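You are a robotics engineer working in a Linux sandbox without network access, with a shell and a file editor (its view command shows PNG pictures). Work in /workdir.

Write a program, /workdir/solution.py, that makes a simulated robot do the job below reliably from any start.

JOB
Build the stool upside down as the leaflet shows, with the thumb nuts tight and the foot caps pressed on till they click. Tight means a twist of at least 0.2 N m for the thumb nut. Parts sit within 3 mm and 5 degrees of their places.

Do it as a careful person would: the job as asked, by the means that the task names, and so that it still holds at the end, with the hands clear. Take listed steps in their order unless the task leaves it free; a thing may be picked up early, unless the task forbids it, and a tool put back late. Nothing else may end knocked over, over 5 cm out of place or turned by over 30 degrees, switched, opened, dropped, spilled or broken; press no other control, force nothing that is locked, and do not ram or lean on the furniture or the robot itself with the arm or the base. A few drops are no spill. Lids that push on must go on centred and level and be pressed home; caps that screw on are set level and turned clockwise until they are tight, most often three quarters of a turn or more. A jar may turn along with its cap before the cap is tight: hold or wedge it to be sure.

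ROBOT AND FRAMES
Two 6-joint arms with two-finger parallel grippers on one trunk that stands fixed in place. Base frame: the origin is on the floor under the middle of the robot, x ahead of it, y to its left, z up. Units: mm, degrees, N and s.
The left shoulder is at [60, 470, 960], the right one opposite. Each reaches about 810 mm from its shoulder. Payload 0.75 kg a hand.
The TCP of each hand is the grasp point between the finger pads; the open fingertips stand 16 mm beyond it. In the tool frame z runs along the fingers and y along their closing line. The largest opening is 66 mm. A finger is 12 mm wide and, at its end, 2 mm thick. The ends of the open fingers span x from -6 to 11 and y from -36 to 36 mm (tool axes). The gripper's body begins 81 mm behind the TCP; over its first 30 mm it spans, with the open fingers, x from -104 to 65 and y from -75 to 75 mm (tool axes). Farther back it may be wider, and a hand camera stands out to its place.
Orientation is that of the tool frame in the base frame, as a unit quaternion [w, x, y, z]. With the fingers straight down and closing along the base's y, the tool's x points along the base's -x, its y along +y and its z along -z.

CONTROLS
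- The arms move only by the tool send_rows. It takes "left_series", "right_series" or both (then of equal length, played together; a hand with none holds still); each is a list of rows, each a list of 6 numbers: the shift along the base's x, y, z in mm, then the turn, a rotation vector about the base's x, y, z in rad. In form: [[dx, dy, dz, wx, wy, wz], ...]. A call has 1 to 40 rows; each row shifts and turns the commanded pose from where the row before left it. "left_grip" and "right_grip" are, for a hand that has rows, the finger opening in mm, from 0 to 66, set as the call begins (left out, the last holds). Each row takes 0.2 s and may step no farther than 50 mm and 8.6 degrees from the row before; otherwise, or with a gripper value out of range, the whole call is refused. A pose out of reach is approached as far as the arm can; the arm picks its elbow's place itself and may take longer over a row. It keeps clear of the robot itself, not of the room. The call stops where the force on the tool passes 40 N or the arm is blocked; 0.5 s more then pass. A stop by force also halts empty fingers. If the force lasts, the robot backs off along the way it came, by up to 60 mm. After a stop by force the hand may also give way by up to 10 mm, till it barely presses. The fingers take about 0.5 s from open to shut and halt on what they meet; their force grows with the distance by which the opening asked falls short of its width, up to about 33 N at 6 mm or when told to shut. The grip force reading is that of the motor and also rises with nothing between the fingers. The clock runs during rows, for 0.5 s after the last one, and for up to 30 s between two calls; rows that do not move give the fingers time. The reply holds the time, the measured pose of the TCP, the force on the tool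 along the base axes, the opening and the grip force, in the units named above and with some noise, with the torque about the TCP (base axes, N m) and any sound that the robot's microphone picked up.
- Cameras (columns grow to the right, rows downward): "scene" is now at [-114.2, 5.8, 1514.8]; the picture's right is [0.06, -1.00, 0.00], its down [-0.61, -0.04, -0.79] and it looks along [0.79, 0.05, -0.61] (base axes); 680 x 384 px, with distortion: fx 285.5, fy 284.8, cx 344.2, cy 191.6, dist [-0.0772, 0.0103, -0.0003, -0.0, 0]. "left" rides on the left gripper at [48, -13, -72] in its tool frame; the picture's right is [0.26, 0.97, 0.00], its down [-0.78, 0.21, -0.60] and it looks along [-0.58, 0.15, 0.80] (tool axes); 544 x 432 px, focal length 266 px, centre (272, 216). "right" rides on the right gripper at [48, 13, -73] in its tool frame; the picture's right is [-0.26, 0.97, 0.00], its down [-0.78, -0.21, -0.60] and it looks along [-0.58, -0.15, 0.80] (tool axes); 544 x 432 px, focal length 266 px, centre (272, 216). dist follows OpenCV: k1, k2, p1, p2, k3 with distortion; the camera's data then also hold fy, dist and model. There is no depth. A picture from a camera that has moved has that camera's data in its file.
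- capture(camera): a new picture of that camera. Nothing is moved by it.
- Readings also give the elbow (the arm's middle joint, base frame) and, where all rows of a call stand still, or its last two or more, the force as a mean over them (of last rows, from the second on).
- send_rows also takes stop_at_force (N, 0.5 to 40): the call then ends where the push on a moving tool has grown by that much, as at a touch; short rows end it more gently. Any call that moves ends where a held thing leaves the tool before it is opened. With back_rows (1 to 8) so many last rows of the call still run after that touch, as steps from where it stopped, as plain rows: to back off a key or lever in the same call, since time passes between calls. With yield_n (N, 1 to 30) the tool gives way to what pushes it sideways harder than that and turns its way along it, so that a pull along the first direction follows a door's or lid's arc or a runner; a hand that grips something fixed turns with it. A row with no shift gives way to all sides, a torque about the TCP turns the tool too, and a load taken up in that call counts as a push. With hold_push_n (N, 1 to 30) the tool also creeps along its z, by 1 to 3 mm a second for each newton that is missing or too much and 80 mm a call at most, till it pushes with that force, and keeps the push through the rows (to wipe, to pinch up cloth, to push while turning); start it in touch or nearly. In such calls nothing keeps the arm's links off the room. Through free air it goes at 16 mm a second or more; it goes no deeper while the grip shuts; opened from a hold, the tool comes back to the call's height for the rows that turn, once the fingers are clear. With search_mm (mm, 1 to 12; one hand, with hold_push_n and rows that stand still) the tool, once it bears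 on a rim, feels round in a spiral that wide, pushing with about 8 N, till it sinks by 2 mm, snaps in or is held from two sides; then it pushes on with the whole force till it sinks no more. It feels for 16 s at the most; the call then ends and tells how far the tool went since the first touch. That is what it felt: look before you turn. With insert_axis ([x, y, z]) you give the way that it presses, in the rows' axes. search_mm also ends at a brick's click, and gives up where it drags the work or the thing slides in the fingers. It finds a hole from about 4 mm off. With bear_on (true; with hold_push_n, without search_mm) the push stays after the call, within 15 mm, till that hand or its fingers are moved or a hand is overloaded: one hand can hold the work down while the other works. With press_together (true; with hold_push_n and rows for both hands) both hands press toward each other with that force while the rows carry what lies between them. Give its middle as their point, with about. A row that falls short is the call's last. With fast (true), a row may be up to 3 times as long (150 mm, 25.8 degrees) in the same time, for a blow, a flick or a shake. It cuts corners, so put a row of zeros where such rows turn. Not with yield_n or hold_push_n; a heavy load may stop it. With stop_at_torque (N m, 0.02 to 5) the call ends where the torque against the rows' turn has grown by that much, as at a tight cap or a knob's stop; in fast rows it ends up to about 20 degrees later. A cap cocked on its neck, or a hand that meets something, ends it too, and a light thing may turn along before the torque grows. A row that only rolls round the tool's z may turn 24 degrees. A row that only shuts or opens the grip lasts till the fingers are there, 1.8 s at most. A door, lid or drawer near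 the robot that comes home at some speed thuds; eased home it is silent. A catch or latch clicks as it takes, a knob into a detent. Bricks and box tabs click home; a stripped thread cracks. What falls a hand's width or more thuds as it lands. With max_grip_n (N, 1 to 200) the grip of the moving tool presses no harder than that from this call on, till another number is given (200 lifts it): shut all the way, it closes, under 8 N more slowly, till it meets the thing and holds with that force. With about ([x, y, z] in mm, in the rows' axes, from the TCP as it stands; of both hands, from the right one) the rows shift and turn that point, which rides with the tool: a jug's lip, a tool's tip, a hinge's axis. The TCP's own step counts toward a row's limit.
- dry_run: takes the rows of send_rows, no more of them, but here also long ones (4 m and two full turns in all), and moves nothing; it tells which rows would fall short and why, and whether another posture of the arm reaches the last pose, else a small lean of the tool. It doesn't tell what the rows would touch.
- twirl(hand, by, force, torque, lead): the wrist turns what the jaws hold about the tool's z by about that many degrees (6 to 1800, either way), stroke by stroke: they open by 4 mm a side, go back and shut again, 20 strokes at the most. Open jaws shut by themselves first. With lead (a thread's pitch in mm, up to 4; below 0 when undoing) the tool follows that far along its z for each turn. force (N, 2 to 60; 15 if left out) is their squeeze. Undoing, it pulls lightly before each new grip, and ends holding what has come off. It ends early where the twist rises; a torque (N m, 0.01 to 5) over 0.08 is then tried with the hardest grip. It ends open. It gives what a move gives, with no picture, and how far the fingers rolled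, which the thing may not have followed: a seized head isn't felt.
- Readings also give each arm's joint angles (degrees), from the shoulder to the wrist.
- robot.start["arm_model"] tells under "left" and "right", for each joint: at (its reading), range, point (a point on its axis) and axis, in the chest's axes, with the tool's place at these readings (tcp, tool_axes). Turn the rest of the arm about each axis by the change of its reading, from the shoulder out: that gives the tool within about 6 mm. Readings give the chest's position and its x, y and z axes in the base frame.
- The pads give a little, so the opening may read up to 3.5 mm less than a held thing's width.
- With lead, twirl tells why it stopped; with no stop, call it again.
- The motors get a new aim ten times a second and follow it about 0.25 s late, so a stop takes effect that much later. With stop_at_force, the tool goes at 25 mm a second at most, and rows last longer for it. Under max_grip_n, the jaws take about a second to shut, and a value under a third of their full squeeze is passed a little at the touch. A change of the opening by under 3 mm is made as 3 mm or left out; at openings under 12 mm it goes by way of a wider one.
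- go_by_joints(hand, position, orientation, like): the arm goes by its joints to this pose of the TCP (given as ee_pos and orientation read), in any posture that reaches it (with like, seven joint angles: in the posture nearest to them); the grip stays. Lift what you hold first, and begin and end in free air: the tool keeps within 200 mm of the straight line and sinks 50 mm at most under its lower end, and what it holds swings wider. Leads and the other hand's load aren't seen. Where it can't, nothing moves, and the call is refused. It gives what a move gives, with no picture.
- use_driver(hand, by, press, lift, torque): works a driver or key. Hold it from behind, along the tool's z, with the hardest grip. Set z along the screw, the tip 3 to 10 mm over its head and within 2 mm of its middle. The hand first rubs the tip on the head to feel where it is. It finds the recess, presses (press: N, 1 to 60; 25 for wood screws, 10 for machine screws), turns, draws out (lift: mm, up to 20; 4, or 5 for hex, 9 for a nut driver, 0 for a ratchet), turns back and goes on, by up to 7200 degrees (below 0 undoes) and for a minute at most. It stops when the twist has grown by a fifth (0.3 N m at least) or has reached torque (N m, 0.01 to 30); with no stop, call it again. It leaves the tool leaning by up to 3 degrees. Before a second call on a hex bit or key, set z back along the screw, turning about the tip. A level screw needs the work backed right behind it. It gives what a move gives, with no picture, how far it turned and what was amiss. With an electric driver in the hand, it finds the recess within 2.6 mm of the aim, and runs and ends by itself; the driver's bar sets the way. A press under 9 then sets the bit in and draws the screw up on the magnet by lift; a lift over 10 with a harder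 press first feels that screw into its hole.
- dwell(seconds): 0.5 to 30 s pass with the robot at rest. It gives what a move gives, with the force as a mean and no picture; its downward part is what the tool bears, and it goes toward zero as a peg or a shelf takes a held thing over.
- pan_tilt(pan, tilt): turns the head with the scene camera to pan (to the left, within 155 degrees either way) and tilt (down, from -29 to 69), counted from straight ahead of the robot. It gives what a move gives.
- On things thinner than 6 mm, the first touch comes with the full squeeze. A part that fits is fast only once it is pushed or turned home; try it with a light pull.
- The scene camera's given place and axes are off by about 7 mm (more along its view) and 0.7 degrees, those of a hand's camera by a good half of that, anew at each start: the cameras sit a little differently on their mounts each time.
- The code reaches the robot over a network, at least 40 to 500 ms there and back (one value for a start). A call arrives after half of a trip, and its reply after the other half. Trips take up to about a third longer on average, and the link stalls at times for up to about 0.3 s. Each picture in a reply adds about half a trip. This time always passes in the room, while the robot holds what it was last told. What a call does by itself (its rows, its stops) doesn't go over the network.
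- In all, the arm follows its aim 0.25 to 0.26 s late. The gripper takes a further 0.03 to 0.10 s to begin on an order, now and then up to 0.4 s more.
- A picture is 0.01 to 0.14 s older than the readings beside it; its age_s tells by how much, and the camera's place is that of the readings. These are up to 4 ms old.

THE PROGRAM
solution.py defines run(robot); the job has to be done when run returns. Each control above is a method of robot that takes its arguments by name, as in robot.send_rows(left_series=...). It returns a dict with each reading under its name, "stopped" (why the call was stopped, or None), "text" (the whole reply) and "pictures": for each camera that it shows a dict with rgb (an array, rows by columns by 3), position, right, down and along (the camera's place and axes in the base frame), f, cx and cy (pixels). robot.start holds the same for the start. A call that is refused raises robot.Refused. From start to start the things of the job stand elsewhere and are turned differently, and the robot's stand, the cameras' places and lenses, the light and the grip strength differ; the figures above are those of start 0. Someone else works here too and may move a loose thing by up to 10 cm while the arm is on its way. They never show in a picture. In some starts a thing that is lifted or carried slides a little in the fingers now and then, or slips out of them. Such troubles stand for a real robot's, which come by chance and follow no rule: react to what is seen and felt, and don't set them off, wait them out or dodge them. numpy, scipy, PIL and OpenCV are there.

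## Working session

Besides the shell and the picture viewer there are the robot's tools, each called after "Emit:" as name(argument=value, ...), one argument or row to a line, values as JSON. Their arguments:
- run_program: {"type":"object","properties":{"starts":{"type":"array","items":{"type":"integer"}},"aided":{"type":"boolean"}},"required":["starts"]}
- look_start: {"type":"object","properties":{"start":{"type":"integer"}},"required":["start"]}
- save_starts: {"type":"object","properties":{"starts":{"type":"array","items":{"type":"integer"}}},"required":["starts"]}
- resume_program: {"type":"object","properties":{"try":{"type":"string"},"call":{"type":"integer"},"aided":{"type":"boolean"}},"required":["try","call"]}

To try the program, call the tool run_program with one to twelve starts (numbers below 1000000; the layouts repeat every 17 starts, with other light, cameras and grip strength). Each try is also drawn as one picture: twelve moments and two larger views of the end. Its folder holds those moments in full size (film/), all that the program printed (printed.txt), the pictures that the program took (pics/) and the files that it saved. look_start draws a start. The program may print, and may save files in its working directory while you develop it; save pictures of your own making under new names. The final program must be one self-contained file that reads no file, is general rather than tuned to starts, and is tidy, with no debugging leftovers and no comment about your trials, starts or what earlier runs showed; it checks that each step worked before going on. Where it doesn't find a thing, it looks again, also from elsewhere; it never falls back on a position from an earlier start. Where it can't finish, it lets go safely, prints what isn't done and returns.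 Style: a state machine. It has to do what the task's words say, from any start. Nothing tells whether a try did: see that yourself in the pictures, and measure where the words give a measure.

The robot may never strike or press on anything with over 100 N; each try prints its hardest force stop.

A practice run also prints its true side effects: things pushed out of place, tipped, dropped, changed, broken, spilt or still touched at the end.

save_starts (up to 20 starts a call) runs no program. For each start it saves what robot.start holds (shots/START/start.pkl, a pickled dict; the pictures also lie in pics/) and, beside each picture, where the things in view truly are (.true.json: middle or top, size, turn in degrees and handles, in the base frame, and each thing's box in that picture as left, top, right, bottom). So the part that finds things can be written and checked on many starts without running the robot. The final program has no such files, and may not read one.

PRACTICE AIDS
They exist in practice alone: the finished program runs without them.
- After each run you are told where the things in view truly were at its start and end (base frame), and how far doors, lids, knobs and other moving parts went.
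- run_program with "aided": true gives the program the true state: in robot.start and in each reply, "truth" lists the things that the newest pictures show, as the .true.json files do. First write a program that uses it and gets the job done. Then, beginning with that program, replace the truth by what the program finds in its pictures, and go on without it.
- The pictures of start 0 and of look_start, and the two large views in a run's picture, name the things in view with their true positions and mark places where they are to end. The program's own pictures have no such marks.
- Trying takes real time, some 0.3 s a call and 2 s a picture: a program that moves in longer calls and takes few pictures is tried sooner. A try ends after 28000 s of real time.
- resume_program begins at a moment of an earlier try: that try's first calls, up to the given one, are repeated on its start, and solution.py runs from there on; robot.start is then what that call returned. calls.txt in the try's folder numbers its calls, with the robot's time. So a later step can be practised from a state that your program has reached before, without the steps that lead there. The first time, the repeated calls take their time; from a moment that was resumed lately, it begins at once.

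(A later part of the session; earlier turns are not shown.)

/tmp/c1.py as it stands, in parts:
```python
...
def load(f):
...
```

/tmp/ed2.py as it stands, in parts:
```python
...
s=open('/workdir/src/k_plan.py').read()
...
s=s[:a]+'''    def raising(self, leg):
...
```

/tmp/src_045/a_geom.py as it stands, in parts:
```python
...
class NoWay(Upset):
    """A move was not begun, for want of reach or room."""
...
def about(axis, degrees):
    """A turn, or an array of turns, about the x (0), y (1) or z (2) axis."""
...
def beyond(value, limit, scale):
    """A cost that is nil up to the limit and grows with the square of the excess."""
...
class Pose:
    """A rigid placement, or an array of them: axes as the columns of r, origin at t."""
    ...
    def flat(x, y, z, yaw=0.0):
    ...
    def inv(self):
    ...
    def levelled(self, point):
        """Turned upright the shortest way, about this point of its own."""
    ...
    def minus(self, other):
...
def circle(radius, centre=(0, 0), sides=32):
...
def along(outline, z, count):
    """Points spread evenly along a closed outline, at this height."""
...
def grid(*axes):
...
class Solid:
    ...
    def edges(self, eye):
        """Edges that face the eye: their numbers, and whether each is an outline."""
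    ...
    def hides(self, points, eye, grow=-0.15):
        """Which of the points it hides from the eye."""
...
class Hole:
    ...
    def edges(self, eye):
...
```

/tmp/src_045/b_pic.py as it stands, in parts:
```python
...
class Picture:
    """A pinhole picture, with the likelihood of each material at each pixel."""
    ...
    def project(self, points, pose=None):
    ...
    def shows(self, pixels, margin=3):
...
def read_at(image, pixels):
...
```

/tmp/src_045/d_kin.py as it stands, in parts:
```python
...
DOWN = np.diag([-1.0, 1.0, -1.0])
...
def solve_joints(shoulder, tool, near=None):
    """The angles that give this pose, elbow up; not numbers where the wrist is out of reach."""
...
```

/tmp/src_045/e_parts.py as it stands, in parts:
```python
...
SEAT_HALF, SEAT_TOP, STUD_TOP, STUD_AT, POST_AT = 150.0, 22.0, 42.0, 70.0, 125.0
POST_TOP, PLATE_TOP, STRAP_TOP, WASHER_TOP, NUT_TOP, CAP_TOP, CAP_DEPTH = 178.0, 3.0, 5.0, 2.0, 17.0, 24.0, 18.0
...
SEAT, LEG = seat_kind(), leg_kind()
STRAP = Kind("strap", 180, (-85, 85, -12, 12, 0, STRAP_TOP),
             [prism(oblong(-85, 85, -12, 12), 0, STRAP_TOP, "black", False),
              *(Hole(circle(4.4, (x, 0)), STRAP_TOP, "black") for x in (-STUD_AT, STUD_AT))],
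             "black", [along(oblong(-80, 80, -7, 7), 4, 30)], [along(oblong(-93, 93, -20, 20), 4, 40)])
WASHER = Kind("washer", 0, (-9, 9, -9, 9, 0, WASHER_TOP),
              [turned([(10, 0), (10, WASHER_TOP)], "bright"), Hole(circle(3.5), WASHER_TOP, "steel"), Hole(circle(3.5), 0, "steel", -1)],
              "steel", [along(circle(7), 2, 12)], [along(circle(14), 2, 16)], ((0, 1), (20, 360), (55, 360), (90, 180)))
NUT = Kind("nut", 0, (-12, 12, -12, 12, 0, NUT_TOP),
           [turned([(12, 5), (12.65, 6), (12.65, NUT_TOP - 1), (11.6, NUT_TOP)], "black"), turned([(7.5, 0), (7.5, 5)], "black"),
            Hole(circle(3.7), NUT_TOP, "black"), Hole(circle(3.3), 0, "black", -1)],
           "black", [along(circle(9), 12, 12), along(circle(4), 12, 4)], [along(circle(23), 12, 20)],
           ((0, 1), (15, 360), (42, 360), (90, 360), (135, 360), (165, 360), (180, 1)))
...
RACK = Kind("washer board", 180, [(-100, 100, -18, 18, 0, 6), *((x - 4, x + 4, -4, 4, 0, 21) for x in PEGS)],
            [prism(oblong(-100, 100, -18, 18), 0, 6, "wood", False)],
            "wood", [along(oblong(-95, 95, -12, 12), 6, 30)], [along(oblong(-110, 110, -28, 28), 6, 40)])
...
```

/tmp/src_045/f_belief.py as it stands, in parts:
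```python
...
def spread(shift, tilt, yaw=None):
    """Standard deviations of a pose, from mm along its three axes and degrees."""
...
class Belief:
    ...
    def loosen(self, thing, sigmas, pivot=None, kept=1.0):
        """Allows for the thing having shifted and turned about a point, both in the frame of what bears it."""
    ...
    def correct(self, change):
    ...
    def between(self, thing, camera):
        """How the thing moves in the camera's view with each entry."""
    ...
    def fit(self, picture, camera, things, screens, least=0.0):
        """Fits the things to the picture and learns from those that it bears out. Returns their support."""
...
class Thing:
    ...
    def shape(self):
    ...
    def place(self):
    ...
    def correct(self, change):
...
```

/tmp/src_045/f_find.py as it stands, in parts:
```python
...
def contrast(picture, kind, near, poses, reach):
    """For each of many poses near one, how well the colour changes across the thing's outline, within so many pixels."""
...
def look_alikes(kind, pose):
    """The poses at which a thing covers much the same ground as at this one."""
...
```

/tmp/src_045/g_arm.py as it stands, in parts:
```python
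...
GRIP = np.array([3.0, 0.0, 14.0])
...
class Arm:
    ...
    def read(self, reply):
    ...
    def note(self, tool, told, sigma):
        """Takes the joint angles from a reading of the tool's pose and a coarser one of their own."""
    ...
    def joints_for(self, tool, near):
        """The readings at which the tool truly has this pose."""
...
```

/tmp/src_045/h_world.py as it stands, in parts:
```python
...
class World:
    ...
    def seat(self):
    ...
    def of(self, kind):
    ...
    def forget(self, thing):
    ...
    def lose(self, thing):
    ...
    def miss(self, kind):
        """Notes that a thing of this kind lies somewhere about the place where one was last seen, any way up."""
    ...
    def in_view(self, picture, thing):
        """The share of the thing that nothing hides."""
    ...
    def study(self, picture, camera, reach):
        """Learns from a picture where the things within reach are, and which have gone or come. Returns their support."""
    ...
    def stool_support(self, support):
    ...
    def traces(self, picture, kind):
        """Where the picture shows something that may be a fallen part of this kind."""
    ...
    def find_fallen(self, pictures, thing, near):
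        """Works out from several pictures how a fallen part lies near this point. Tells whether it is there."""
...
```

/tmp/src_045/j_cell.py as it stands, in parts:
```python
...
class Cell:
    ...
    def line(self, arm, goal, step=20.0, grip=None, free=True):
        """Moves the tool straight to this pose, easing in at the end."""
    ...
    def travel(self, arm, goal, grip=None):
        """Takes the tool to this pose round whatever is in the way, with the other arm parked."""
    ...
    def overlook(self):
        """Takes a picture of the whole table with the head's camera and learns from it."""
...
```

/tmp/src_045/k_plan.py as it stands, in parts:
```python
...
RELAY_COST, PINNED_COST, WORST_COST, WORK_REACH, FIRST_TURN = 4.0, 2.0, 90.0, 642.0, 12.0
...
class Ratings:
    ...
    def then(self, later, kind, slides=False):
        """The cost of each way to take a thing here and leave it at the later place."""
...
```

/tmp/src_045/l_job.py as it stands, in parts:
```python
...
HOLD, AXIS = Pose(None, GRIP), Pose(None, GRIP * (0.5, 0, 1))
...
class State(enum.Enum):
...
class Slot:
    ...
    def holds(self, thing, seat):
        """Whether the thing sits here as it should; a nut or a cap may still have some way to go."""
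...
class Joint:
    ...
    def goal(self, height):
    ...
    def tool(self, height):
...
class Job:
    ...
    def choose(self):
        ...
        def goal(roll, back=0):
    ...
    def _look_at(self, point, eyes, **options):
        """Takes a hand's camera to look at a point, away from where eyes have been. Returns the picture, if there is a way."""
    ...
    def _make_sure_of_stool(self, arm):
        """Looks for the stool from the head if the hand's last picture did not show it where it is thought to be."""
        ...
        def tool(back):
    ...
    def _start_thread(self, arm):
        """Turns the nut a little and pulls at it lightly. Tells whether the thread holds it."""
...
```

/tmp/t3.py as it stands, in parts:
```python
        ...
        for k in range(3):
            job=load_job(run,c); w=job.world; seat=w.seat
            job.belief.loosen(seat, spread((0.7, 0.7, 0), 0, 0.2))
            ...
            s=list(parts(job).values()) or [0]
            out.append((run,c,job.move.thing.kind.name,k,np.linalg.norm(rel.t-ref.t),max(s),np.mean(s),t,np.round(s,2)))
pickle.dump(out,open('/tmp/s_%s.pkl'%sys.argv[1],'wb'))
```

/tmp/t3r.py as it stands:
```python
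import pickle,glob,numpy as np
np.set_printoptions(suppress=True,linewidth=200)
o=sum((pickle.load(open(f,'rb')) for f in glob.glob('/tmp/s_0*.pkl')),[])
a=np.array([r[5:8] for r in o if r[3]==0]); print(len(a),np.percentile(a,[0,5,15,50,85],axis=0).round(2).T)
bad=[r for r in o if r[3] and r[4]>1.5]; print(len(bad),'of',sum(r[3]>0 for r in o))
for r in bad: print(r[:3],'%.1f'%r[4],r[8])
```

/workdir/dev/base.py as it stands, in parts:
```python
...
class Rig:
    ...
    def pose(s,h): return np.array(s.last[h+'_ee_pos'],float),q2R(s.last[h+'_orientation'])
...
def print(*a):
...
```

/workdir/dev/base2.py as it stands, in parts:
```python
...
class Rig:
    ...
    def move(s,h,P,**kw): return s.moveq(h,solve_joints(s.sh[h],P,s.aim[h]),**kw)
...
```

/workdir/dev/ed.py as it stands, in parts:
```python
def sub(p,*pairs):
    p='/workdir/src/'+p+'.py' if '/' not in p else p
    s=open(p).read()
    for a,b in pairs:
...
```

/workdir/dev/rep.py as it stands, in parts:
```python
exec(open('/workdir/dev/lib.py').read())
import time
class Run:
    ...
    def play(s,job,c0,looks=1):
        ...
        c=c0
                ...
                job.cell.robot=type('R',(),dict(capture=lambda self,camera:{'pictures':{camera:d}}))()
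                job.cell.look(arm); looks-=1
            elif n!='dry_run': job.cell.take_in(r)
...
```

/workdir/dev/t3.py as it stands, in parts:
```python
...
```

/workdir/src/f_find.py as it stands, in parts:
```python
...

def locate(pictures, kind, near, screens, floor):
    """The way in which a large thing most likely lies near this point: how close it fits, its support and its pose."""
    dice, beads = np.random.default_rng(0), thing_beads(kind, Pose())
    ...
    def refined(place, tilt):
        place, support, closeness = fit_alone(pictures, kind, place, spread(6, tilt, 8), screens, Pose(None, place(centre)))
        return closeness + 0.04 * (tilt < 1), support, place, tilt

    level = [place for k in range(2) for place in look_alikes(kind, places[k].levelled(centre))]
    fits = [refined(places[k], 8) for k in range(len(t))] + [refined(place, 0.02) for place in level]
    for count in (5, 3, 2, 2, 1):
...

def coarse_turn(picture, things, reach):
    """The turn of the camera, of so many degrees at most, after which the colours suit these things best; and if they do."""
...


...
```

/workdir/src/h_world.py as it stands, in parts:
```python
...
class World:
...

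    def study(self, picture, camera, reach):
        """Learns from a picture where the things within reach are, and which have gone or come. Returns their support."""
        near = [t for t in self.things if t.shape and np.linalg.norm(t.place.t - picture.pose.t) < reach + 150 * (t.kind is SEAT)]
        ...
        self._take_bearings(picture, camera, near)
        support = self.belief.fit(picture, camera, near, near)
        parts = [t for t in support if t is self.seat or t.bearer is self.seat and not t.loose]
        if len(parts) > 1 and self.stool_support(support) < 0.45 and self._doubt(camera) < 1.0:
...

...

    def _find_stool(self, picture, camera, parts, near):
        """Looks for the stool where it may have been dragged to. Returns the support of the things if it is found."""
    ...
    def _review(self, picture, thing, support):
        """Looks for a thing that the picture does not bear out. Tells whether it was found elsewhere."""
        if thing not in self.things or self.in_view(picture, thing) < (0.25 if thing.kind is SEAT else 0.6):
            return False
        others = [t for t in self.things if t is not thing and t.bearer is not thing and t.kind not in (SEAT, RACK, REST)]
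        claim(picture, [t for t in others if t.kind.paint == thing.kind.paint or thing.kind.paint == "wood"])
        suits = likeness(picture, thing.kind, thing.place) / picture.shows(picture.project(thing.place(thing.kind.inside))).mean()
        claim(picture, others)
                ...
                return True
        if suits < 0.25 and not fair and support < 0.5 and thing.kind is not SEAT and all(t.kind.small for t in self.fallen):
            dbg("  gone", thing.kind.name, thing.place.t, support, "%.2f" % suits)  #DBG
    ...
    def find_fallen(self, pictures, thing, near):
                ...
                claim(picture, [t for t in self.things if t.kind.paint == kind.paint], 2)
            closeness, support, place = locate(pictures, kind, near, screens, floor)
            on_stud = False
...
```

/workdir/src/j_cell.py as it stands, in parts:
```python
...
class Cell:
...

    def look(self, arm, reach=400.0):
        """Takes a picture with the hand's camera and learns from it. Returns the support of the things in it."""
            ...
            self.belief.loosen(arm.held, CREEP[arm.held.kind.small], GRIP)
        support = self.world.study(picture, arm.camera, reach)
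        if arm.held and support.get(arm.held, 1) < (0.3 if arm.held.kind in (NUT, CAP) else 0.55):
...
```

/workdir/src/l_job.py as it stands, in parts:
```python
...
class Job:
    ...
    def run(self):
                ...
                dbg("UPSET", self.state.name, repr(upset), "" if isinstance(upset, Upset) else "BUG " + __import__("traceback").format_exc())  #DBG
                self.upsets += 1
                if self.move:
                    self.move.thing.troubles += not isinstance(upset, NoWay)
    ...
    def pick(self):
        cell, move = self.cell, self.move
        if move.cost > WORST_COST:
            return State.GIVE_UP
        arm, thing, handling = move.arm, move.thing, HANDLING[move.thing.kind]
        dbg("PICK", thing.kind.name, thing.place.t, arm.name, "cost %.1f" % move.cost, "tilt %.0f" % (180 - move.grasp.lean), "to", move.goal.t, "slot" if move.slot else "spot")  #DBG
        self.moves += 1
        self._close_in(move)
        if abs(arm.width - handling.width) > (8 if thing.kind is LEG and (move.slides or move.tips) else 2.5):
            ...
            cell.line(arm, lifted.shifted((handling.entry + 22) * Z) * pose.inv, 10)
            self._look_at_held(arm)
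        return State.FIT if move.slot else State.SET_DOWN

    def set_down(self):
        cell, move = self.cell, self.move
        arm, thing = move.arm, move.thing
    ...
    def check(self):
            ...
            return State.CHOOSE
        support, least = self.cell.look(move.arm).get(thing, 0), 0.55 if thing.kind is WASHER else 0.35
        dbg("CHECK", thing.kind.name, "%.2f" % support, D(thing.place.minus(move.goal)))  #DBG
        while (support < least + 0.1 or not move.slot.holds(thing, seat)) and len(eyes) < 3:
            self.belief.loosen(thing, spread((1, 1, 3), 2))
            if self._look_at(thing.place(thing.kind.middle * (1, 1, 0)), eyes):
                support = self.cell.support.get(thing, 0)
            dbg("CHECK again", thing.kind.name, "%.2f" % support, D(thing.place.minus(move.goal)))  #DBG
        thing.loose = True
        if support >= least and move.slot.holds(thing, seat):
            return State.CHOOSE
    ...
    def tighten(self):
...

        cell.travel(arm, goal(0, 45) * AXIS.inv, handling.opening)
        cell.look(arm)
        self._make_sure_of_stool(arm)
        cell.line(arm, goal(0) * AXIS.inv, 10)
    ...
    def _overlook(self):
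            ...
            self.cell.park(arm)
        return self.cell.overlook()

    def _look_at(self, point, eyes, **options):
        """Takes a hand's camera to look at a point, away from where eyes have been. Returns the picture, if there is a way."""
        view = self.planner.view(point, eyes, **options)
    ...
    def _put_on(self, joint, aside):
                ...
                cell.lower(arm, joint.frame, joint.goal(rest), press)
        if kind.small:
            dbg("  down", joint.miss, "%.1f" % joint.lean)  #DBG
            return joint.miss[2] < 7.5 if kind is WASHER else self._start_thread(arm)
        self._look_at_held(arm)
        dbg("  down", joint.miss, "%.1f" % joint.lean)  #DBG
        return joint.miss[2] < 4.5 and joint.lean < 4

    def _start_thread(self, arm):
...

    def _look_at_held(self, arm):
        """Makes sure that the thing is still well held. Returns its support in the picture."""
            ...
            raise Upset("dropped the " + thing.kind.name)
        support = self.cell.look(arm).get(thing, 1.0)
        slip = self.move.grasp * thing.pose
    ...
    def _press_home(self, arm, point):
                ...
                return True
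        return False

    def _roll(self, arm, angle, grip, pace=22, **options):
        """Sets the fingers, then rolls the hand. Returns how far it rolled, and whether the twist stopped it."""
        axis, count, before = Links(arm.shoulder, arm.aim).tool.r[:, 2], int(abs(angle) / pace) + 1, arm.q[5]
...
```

```bash
cd /workdir && cat > /tmp/t4.py <<'E'
exec(open('/workdir/dev/rep.py').read())
def dbg(*a): print(*a)
def D(t): return t*[1,1,1,57.3,57.3,57.3]
def save_views(*a): pass
def P(run,n):
    f=glob.glob(f'/workdir/runs/{run}/pics/%03d_*.json'%n)[0]; d=json.load(open(f)); d['rgb']=cv2.imread(f[:-4]+'png')[...,::-1]; return f.split('_')[-1][:-5],d
def look(job,run,n,width=66,reach=480):
    c,d=P(run,n); job.cell.robot=type('R',(),dict(capture=lambda self,camera:{'pictures':{camera:d}}))()
    if c=='scene': return job.cell.overlook()
    arm=next(a for a in job.arms if a.name==c); tool=Picture(d).given*arm.given_mount.inv
    arm.note(tool,solve_joints(arm.shoulder,tool),0.04); arm.width=width; job.cell.look(arm,reach); return job.cell.picture
if __name__!='x':
  for st,c0,sc,ns in ((276,464,514,(516,518,520)),(284,303,650,(652,654,656))):
    job=load_job('046_start%d'%st,c0); w=job.world; run='045_start%d'%st
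    strap=[t for t in w.of(STRAP) if t.loose][0]; w.lose(strap); thing=w.fallen[0]
    for a in job.arms: a.q=a.joints_for(Pose(about(2, 20 * a.side) @ DOWN, (300, 600 * a.side, 1060)),None); a.correct(0)
    job.belief.loosen(w.seat,spread((6,6,0),0,2)); p=look(job,run,sc); tr=w.traces(p,STRAP); print('traces',tr)
    point=min(tr,key=lambda q:np.linalg.norm(q-w.seat.place.t)); pics=[]
    for n in ns:
        thing.pose=Pose(None,point); p=look(job,run,n); tr=[q for q in w.traces(p,STRAP) if np.linalg.norm(q-point)<24+STRAP.radius]; print(tr)
        if tr: point=point+(min(tr,key=lambda q:np.linalg.norm(q-point))-point)/(1+len(pics)); pics.append(p)
    print(w.find_fallen(pics,thing,point)); job.move=None; print(job.choose(), job.move and job.move.cost)
E
python3 /tmp/t4.py 2>&1 | cut -c1-200
```

```text
  sighting washer board [ 442.54 -354.77  740.21] sup 0.80 like 0.54 shine 0.19
  found again washer board [ 438.26 -352.33  740.33] -> washer board [ 442.54 -354.77  740.21] 1 0.38461538461538464 0.63 0.80
  nut/cap [302.5  215.9  740.21] clar 0.30 hole -0.08 nut 0.31 0.20 cap 0.43 0.22
  sighting cap [302.81 213.79 740.21] sup 0.43 like 0.80 shine -0.96
  nut/cap [397.5   70.9  762.21] clar 0.29 hole -0.07 nut 0.52 0.22 cap 0.49 0.23
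  sighting cap [395.56  72.09 762.21] sup 0.49 like 0.80 shine -0.50
  found again cap [305.57 153.4  739.99] -> cap [395.56  72.09 762.21] 6 0.20833333333333334 -0.08 0.49
  nut/cap [474.3  334.77 740.21] clar 0.23 hole 0.09 nut 0.23 0.10 cap 0.48 0.25
  sighting cap [470.87 331.81 740.21] sup 0.48 like 0.60 shine -0.64
  nut/cap [638.2  418.63 740.21] clar 0.18 hole -0.13 nut 0.30 0.16 cap 0.46 0.22
  sighting cap [640.1  419.71 740.21] sup 0.46 like 0.86 shine -0.38
  nut/cap [ 322.79 -284.71  740.21] clar 0.28 hole -0.08 nut 0.38 0.23 cap 0.38 0.23
  sighting cap [ 320.3  -284.17  740.21] sup 0.38 like 0.55 shine -1.00
  nut/cap [ 327.5  -569.97  740.21] clar 0.22 hole -0.10 nut 0.52 0.27 cap 0.31 0.18
  sighting cap [ 324.6  -565.31  740.21] sup 0.31 like 0.59 shine -0.76
  nut/cap [726.72 298.96 740.21] clar 0.17 hole 0.01 nut 0.27 0.09 cap 0.38 0.22
  sighting cap [722.95 297.8  740.21] sup 0.38 like 0.71 shine -0.64
  overlook seat 0.75 wash 0.73 leg 0.66 leg 0.79 leg 0.78 leg 0.60 stra 0.75 cap 0.58 cap 0.45 cap 0.35 nut 0.38 wash 0.89 wash 0.85 nut 0.08 nut 0.08 wash 0.80 nut 0.18 cap 0.25 wash 0.90
traces [[390.7  -11.7  769.71]]
  nut/cap [398.39  83.32 762.21] clar 0.59 hole -0.25 nut 0.28 0.14 cap 0.39 0.18
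  sighting cap [404.71  80.31 762.21] sup 0.39 like 0.47 shine 0.04
  nut/cap [393.39  55.82 762.21] clar 0.62 hole -0.02 nut 0.11 0.06 cap 0.18 0.10
  sighting cap [387.15  54.08 762.21] sup 0.18 like 0.34 shine -0.16
  look l [-1.94  0.44 -0.71  0.2  -0.12  0.06] seat 0.91 leg 0.62 leg 0.74 leg 0.58 stra 0.42 cap 0.21
[array([394.62,  -6.42, 769.71])]
  nut/cap [400.93 -51.69 762.21] clar 0.51 hole -0.04 nut 0.31 0.15 cap 0.34 0.14
  sighting cap [400.66 -50.22 762.21] sup 0.34 like 0.82 shine -0.39
  nut/cap [413.43  80.81 762.21] clar 0.81 hole -0.13 nut 0.25 0.11 cap 0.41 0.20
  sighting cap [412.68  83.45 762.21] sup 0.41 like 0.77 shine 0.17
  nut/cap [405.93  28.31 762.21] clar 0.69 hole 0.00 nut 0.14 0.08 cap 0.30 0.12
  sighting cap [404.76  25.84 762.21] sup 0.30 like 0.65 shine -0.35
  nut/cap [403.43 -11.69 762.21] clar 0.59 hole -0.02 nut 0.13 0.06 cap 0.31 0.14
  sighting cap [404.82 -11.74 762.21] sup 0.31 like 0.66 shine -0.39
  nut/cap [405.93  60.81 762.21] clar 0.76 hole -0.08 nut 0.16 0.05 cap 0.19 0.10
  sighting cap [405.72  58.49 762.21] sup 0.19 like 0.61 shine -0.09
  look l [-0.75 -0.3   0.52  0.07  0.02 -0.06] seat 0.46 leg 0.41 leg 0.67 leg 0.63 stra 0.76 cap 0.17
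[array([407.5 ,  26.67, 769.71])]
  nut/cap [404.11  81.05 762.12] clar 0.74 hole -0.09 nut 0.31 0.17 cap 0.21 0.09
  sighting cap [405.95  81.09 762.12] sup 0.21 like 0.74 shine -0.13
  look l [-0.96  0.01  1.01  0.2   0.02 -0.05] seat 0.55 leg 0.77 leg 0.36 stra 0.82 cap 0.23
[array([400.39,   1.78, 769.62])]
  sized up strap 0.27 0.46 lean 54 [400.3   22.9  758.84]
True
  direct strap [398.28  23.08 757.38] -> [467.58 -51.95 764.9 ] right 48.9 apart 44.0
State.PICK 48.90178897234809
  nut/cap [285.11 213.99 739.03] clar 0.28 hole 0.06 nut 0.50 0.14 cap 0.45 0.29
  sighting cap [286.71 212.77 739.03] sup 0.45 like 0.85 shine -0.54
  nut/cap [278.88 284.54 739.03] clar 0.27 hole 0.01 nut 0.46 0.22 cap 0.42 0.29
  sighting cap [279.35 283.86 739.03] sup 0.42 like 0.87 shine -0.72
  nut/cap [490.38 200.52 739.03] clar 0.22 hole -0.12 nut 0.59 0.20 cap 0.68 0.34
  sighting cap [491.68 197.58 739.03] sup 0.68 like 0.80 shine -0.66
  found again cap [492.88 200.52 738.95] -> cap [491.68 197.58 739.03] -9 0.45 0.88 0.68
  nut/cap [324.42 482.44 739.03] clar 0.22 hole -0.07 nut 0.44 0.23 cap 0.64 0.37
  sighting cap [322.69 479.52 739.03] sup 0.64 like 0.97 shine -0.77
  found again cap [321.92 479.94 739.06] -> cap [322.69 479.52 739.03] -1 0.5 0.95 0.64
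  overlook seat 0.69 wash 0.56 leg 0.57 leg 0.66 leg 0.71 leg 0.71 cap 0.48 cap 0.50 cap 0.55 cap 0.55 nut 0.81 wash 0.94 wash 0.55 wash 0.83 wash 0.71 nut 0.68 nut 0.67 nut 0.04 stra 0.74
traces [[455.12 -97.88 768.53]
 [309.08  89.23 768.53]]
  look l [ 0.21 -1.06 -0.22 -0.09 -0.04 -0.1 ] seat 0.61 leg 1.00 leg 0.56 leg 0.76 leg 0.56 nut 0.71 stra 0.61
[array([460.5 , -64.06, 768.48])]
  look l [ 0.1  -0.7  -0.1   0.02  0.02  0.01] seat 0.66 leg 0.84 leg 0.85 leg 0.74 leg 0.73 stra 0.63
[array([461.86, -60.84, 768.45])]
  look l [ 0.3  -0.36 -0.18 -0.09 -0.02 -0.05] seat 0.53 wash 0.27 leg 0.71 leg 0.68 leg 0.74 leg 0.74 wash 0.78 stra 0.60
[array([455.99, -78.22, 768.43])]
  sized up strap 0.38 0.69 lean 28 [462.18 -86.78 762.62]
True
  direct strap [461.01 -86.86 760.41] -> [466.32 -90.57 763.9 ] left 1000.0 apart 41.1
State.PICK 1000.018376246863
```

```bash
cd /workdir && cp -r src /tmp/src_046 && cat > /tmp/e1.py <<'E'
exec(open('/workdir/dev/ed.py').read())
sub('f_find',
('''def locate(pictures, kind, near, screens, floor):
    """The way in which a large thing most likely lies near this point: how close it fits, its support and its pose."""''',
'''def locate(pictures, kind, near, screens, floor, ground):
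    """The way in which a large thing most likely lies near this point: how close it fits, its support and its pose.
    Most likely it is level, on the ground there; a strap seldom lies on one of its long edges."""'''),
('''        return closeness + 0.04 * (tilt < 1), support, place, tilt

    level = [place for k in range(2) for place in look_alikes(kind, places[k].levelled(centre))]
''','''        return closeness + 0.04 * (tilt < 1) - (kind is STRAP) * beyond(abs(place.r[2, 1]), 0.1, 0.8), support, place, tilt

    level = [place for k in range(2) for place in look_alikes(kind, places[k].levelled(centre))]
    level += [Pose.flat(*place.t[:2], ground, place.yaw) for place in level]
'''),
('''def coarse_turn(''','''def washer_contrast(picture, washer, strap_yaw, seat):
    """How much lighter than the strap a washer at this point of a stud is, where its rim crosses the strap, as a logarithm."""
    ways = about(2, strap_yaw + np.r_[-40:41:10, 140:221:10]) @ X
    rings, shown = (washer + 7.5 * ways + WASHER_TOP * Z, washer + 12.5 * ways), True
    for ring, stud in itertools.product(rings, SEAT.shape[1:5]):
        shown = shown & picture.shows(picture.project(ring)) & ~stud.hides(seat.inv(ring), seat.inv(picture.pose.t))
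    inner, outer = (read_at(picture.grey, picture.project(ring[shown])) for ring in rings)
    return np.percentile(np.log(inner / outer), 25) if shown.sum() > 8 else 0.0


def strap_slide(picture, place):
    """How far along its length a strap lies from this pose. Its long edges can't tell, and a shadow may pass for its end,
    so this goes by the edges of its holes and ends, and by its being plain in between."""
    slides, ring = np.arange(-32, 32.1, 0.5), along(circle(1), 0, 12)

    def change(points, step):
        pixels = [picture.project(place(points + STRAP_TOP * Z + slides[:, None, None] * X + way)) for way in (step, -step)]
        first, second = (read_at(picture.paint["dark"], p) for p in pixels)
        return np.mean(np.minimum(abs(first - second), 0.3) * picture.shows(pixels[0]) * picture.shows(pixels[1]), 1)

    score = sum(2 * change(side * STUD_AT * X + 4.4 * ring, 1.5 * ring) + change(grid([85 * side], range(-9, 10, 3), [0]), 2 * X)
                - 3 * change(grid(side * np.r_[38:62:3, 80], (-2, 2), [0]), 2 * X) for side in (1, -1))
    best = np.argmax(score)
    strap_slide.last = slides[best], score[best], score[abs(slides) < 2.6].max()  #DBG
    return slides[best] if score[best] > max(score[abs(slides) < 2.6].max() + 0.15, 0.25) else 0.0


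def coarse_turn('''))
sub('h_world',
('''    def study(self, picture, camera, reach):
        """Learns from a picture where the things within reach are, and which have gone or come. Returns their support."""''',
'''    def study(self, picture, camera, reach, wary=False):
        """Learns from a picture where the things within reach are, and which have gone or come. Returns their support.
        If wary, it allows for the stool having been dragged a little."""'''),
('''        support = self.belief.fit(picture, camera, near, near)
        parts =''','''        if wary:
            self._follow_stool(picture, camera, [t for t in near if t is self.seat or t.bearer is self.seat and not t.loose])
        support = self.belief.fit(picture, camera, near, near)
        for strap in [t for t in support if t.kind is STRAP and (t.loose or t.bearer is camera.bearer)]:
            support.update(self._follow_strap(picture, camera, strap, support[strap], near))
        parts ='''),
('''    def _find_stool(''','''    def _follow_stool(self, picture, camera, parts):
        """Shifts the stool if its outlines suit the picture clearly better a little way off."""
        tries, pivot = grid(range(-12, 13, 2), range(-12, 13, 2), (-2, 0, 2)), Pose(None, camera.bearer.place(GRIP))
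        moves = pivot * Pose(about(2, tries[:, 2]), tries * (1, 1, 0)) * pivot.inv
        score = sum((contrast(picture, t.kind, t.place, moves * t.place, 5) for t in parts), np.zeros(len(tries)))
        best, staying = np.argmax(score), score[np.linalg.norm(tries, axis=1) < 2.1].max()
        dbg("  wary", tries[best], "%.0f %.0f" % (score[best], staying))  #DBG
        if score[best] > 1.08 * staying + 2:
            self.seat.pose = self.table.place.inv * moves[best] * self.seat.place
            self.belief.loosen(self.seat, spread((1.5, 1.5, 0), 0, 1.2), self.table.place.inv(pivot.t))

    def _follow_strap(self, picture, camera, strap, support, near):
        """Fits a strap anew if it is seen from close by to lie farther along its length. Returns its support then."""
        close = support > STRAP.least_support and np.linalg.norm(strap.place.t - picture.pose.t) < 240
        slide = strap_slide(picture, strap.place) if close else 0
        if not slide:
            return {}
        dbg("  strap slid", slide, strap_slide.last)  #DBG
        strap.pose = strap.pose * Pose(None, slide * X)
        self.belief.loosen(strap, spread(1.5 * abs(strap.pose.r[:, 0]), 0.3))
        return self.belief.fit(picture, camera, [strap], near)

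    def washer_shows(self, picture, place):
        """Whether the picture shows a washer that lies flat round the stud at this place."""
        strap = min(self.of(STRAP), key=lambda t: np.linalg.norm(t.place.t - place.t))
        dbg("  washer contrast %.2f" % washer_contrast(picture, place.t, strap.place.yaw, self.seat.place))  #DBG
        return washer_contrast(picture, place.t, strap.place.yaw, self.seat.place) > 0.38

    def _find_stool('''),
('''        if thing not in self.things or self.in_view(picture, thing) < (0.25 if thing.kind is SEAT else 0.6):
            return False
''','''        if thing not in self.things or self.in_view(picture, thing) < (0.25 if thing.kind is SEAT else 0.6):
            return False
        if not all(t.kind.small for t in self.fallen):
            return False
'''),
(''' and thing.kind is not SEAT and all(t.kind.small for t in self.fallen):''',''' and thing.kind is not SEAT:'''),
('''locate(pictures, kind, near, screens, floor)''','''locate(pictures, kind, near, screens, floor, self.level(near))'''),
('''            return False
        for lost in''','''            return False
        if on_stud and kind is WASHER and place.lean < 8 and self.of(STRAP) and not any(self.washer_shows(p, place) for p in pictures):
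            return False
        for lost in'''))
sub('j_cell',
('def look(self, arm, reach=400.0):','def look(self, arm, reach=400.0, wary=False):'),
('self.world.study(picture, arm.camera, reach)','self.world.study(picture, arm.camera, reach, wary)'))
E
python3 /tmp/e1.py && python3 /tmp/t4.py 2>&1 | grep -E "sized|direct|State|slid" | cut -c1-200
cat > /tmp/t5.py <<'E'
exec(open('/workdir/dev/rep.py').read())
out=[]; rng=np.random.default_rng(1); LOG=[]
_ss=strap_slide
def strap_slide(p,pl):
    r=_ss(p,pl); LOG.append((r,*strap_slide.last)); return r
for run in sys.argv[1:]:
    R=Run(run)
    for name in ('PICK','FIT'):
      for c in R.states(name):
        job=load_job(run,c)
        if job.move.thing.kind is not STRAP: continue
        for k in range(2):
            job=load_job(run,c); w=job.world; st=job.move.thing; LOG.clear()
            if k: st.pose=st.pose*Pose(None,X*rng.choice([-1,1])*rng.uniform(6,24))
            R.play(job,c,2); rel=job.move.arm.place.inv*st.place
            if not k: ref=rel
            err=np.linalg.norm(rel.t-ref.t)
            if err>1.5 or not k and any(l[0] for l in LOG): print(run,c,name,k,'err %.1f'%err,np.round(LOG,2).tolist())
            out.append((k,err,min([l[2] for l in LOG] or [9])))
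o=np.array(out); print(len(o),'scores',np.percentile(o[o[:,0]==0,2],[0,10,50]))
E
time (python3 /tmp/t5.py 042_start{256,257,258,260} 046_start276 & python3 /tmp/t5.py 042_start{263,264,266,271} 046_start284; wait) 2>&1 | cut -c1-260
```

```text
  sized up strap 0.29 0.50 lean 0 [402.27  19.83 764.45]
  direct strap [402.27  19.83 761.95] -> [467.5  -51.9  764.88] right 1.5 apart 5.2
State.PICK 1.5018232032039156
  sized up strap 0.36 0.60 lean 0 [462.99 -85.84 763.74]
  direct strap [462.99 -85.84 761.24] -> [466.35 -90.56 763.9 ] right 1.2 apart 5.2
State.PICK 1.21596394540586
042_start256 272 FIT 1 err 1.7 [[-9.5, -9.5, 0.89, 0.07], [0.0, 0.5, 1.0, 1.0]]
042_start260 308 FIT 1 err 3.8 [[11.0, 11.0, 0.93, 0.18], [0.0, -1.0, 0.99, 0.99]]
046_start276 403 PICK 0 err 0.0 [[-20.0, -20.0, 0.76, -0.52], [0.0, -0.5, 0.82, 0.82]]
046_start276 403 PICK 1 err 50.4 [[15.0, 15.0, 0.45, -0.24], [0.0, 1.5, 0.46, 0.46]]
046_start276 319 FIT 0 err 0.0 [[-19.0, -19.0, 0.56, -0.01], [0.0, -1.0, 0.77, 0.77]]
046_start276 319 FIT 1 err 1.6 [[-32.0, -32.0, 0.29, -0.12], [0.0, 0.5, 0.76, 0.76]]
046_start276 423 FIT 1 err 2.1 [[18.0, 18.0, 0.75, -0.08], [0.0, -0.5, 0.49, 0.49]]
48 scores [0.   0.03 0.86]
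042_start263 283 FIT 1 err 3.1 [[-16.0, -16.0, 1.02, -0.06], [0.0, 1.0, 1.09, 1.09]]
046_start284 234 PICK 1 err 22.2 [[0.0, -2.0, 0.84, 0.84], [0.0, 0.5, 1.02, 1.02]]
046_start284 240 PICK 1 err 8.0 [[0.0, 0.5, 0.21, 0.21], [0.0, 0.0, 0.17, 0.17], [0.0, -23.0, 0.21, -0.28]]
046_start284 220 FIT 1 err 15.5 [[0.0, -2.0, 1.11, 1.11]]
046_start284 264 FIT 1 err 4.6 [[19.5, 19.5, 0.89, -0.14], [0.0, -1.0, 0.91, 0.91]]
54 scores [0.   0.64 0.93]
real	0m47.467s
user	1m33.679s
sys	0m0.343s
```

```bash
cd /workdir && cat > /tmp/e2.py <<'E'
exec(open('/workdir/dev/ed.py').read())
sub('f_find',('np.arange(-32, 32.1, 0.5)','np.arange(-45, 45.1, 0.5)'))
sub('h_world',('spread(1.5 * abs(strap.pose.r[:, 0]), 0.3))','spread(0.4 + 1.5 * abs(strap.pose.r[:, 0]), 0.8))'))
sub('l_job',
('''                self.upsets += 1
''','''                print("Setback in %s: %s." % (self.state.name, upset))
                self.upsets += 1
'''),
('''        if move.cost > WORST_COST:
            return State.GIVE_UP
''','''        if move.cost > WORST_COST:
            for thing in [move.thing, *self.world.of(RACK) * (move.thing.kind is WASHER)]:
                self.world.forget(thing)
            self.world.miss(move.thing.kind)
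            raise NoWay("there is no way to take the %s as it seems to lie" % move.thing.kind.name)
'''),
('''        support, least = self.cell.look(move.arm).get(thing, 0), 0.55 if thing.kind is WASHER else 0.35
        dbg("CHECK", thing.kind.name, "%.2f" % support, D(thing.place.minus(move.goal)))  #DBG
        while (support < least + 0.1 or not move.slot.holds(thing, seat)) and len(eyes) < 3:
            self.belief.loosen(thing, spread((1, 1, 3), 2))
            if self._look_at(thing.place(thing.kind.middle * (1, 1, 0)), eyes):
                support = self.cell.support.get(thing, 0)
            dbg("CHECK again", thing.kind.name, "%.2f" % support, D(thing.place.minus(move.goal)))  #DBG
        thing.loose = True
''','''
        def clearness():
            shows = thing.kind is not WASHER or self.world.washer_shows(self.cell.picture, thing.place)
            return self.cell.support.get(thing, 0) * shows

        self.cell.look(move.arm)
        support, least = clearness(), 0.35
        dbg("CHECK", thing.kind.name, "%.2f" % support, D(thing.place.minus(move.goal)))  #DBG
        while (support < least + 0.1 or not move.slot.holds(thing, seat)) and len(eyes) < 3:
            self.belief.loosen(thing, spread((1, 1, 3), 2))
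            if self._look_at(thing.place(thing.kind.middle * (1, 1, 0)), eyes):
                support = clearness()
            dbg("CHECK again", thing.kind.name, "%.2f" % support, D(thing.place.minus(move.goal)))  #DBG
        thing.loose = True
'''),
('''        cell.travel(arm, goal(0, 45) * AXIS.inv, handling.opening)
        cell.look(arm)
''','''        cell.travel(arm, goal(0, 45) * AXIS.inv, handling.opening)
        cell.look(arm, wary=True)
'''),
('''            self.cell.overlook()
            if self.world.stool_support(self.cell.look(arm)) < 0.42:
''','''            self.cell.overlook()
            from_head = self.world.stool_support(self.cell.support)
            if self.world.stool_support(self.cell.look(arm, wary=True)) < (SEAT.least_support if from_head > 0.5 else 0.42):
'''),
('''        self._look_at_held(arm)
        self._make_sure_of_stool(arm)
        self.cell.line(arm, joint.tool(entry + 7), 8)
        self._look_at_held(arm)
''','''        self._look_at_held(arm, wary=True)
        self._make_sure_of_stool(arm)
        self.cell.line(arm, joint.tool(entry + 7), 8)
        self._look_at_held(arm, wary=True)
'''),
('''        if kind.small:
            dbg("  down", joint.miss, "%.1f" % joint.lean)  #DBG
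            return joint.miss[2] < 7.5 if kind is WASHER else self._start_thread(arm)
        self._look_at_held(arm)
        dbg("  down", joint.miss, "%.1f" % joint.lean)  #DBG
        return joint.miss[2] < 4.5 and joint.lean < 4
''','''        if kind is NUT:
            return self._start_thread(arm)
        support = self._look_at_held(arm)
        dbg("  down", joint.miss, "%.1f" % joint.lean, support)  #DBG
        if kind is WASHER:
            return joint.miss[2] < 8.5 and (support > 0.4 or aside.any())
        return joint.miss[2] < 4.5 and joint.lean < 4
'''),
('def _look_at_held(self, arm):','def _look_at_held(self, arm, wary=False):'),
('support = self.cell.look(arm).get(thing, 1.0)','support = self.cell.look(arm, wary=wary).get(thing, 1.0)'))
E
python3 /tmp/e2.py; sed -i 's/job.cell.look(arm); looks-=1/job.cell.look(arm,wary=WARY); looks-=1/; s/^import time/import time; WARY=False/' dev/rep.py; sed -i 's/^out=\[\]; rng=np.random.default_rng(1)$/out=[]; rng=np.random.default_rng(1); WARY=True\ndef D(t): return t\nLOG=[]\ndef dbg(*a):\n    if a[0]=="  wary": LOG.append(a[1:])/; s/^            job=load_job(run,c); w=job.world; seat=w.seat/            job=load_job(run,c); w=job.world; seat=w.seat; LOG.clear()/; s/t,np.round(s,2)))/t,np.round(s,2),list(LOG)))/' /tmp/t3.py
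cat >> /tmp/t3r.py <<'E'
for r in bad: print(r[9])
print('undisplaced jumps')
for r in o:
    if r[3]==0 and any(float(l[1].split()[0])>1.03*float(l[1].split()[1]) for l in r[9]): print(r[:3],r[9])
E
rm -f /tmp/s_0*; time (python3 /tmp/t3.py 042_start{256,257,258} & python3 /tmp/t3.py 042_start{263,264,266} ; wait) 2>&1 | tail -5; python3 /tmp/t3r.py
```

```text
42 [[0.6  0.64 0.76 0.88 0.96]
 [0.45 0.5  0.54 0.65 0.81]
 [0.38 0.67 0.76 1.15 1.96]]
0 of 84
undisplaced jumps
real	1m26.667s
user	2m50.949s
sys	0m0.898s
```

```bash
cd /workdir; ls; ls src; wc -l src/*; ls runs | tail -5
```

```text
dev
pics
runs
shots
solution.py
src
start0
v
a_geom.py
b_pic.py
c_fit.py
d_kin.py
e_parts.py
f_belief.py
f_find.py
g_arm.py
h_world.py
i_room.py
j_cell.py
k_plan.py
l_job.py
   220 src/a_geom.py
   122 src/b_pic.py
    81 src/c_fit.py
    81 src/d_kin.py
    78 src/e_parts.py
   147 src/f_belief.py
   255 src/f_find.py
   249 src/g_arm.py
   373 src/h_world.py
   169 src/i_room.py
   228 src/j_cell.py
   410 src/k_plan.py
   674 src/l_job.py
  3087 total
045_start285
045_start286
045_start287
046_start276
046_start284
```

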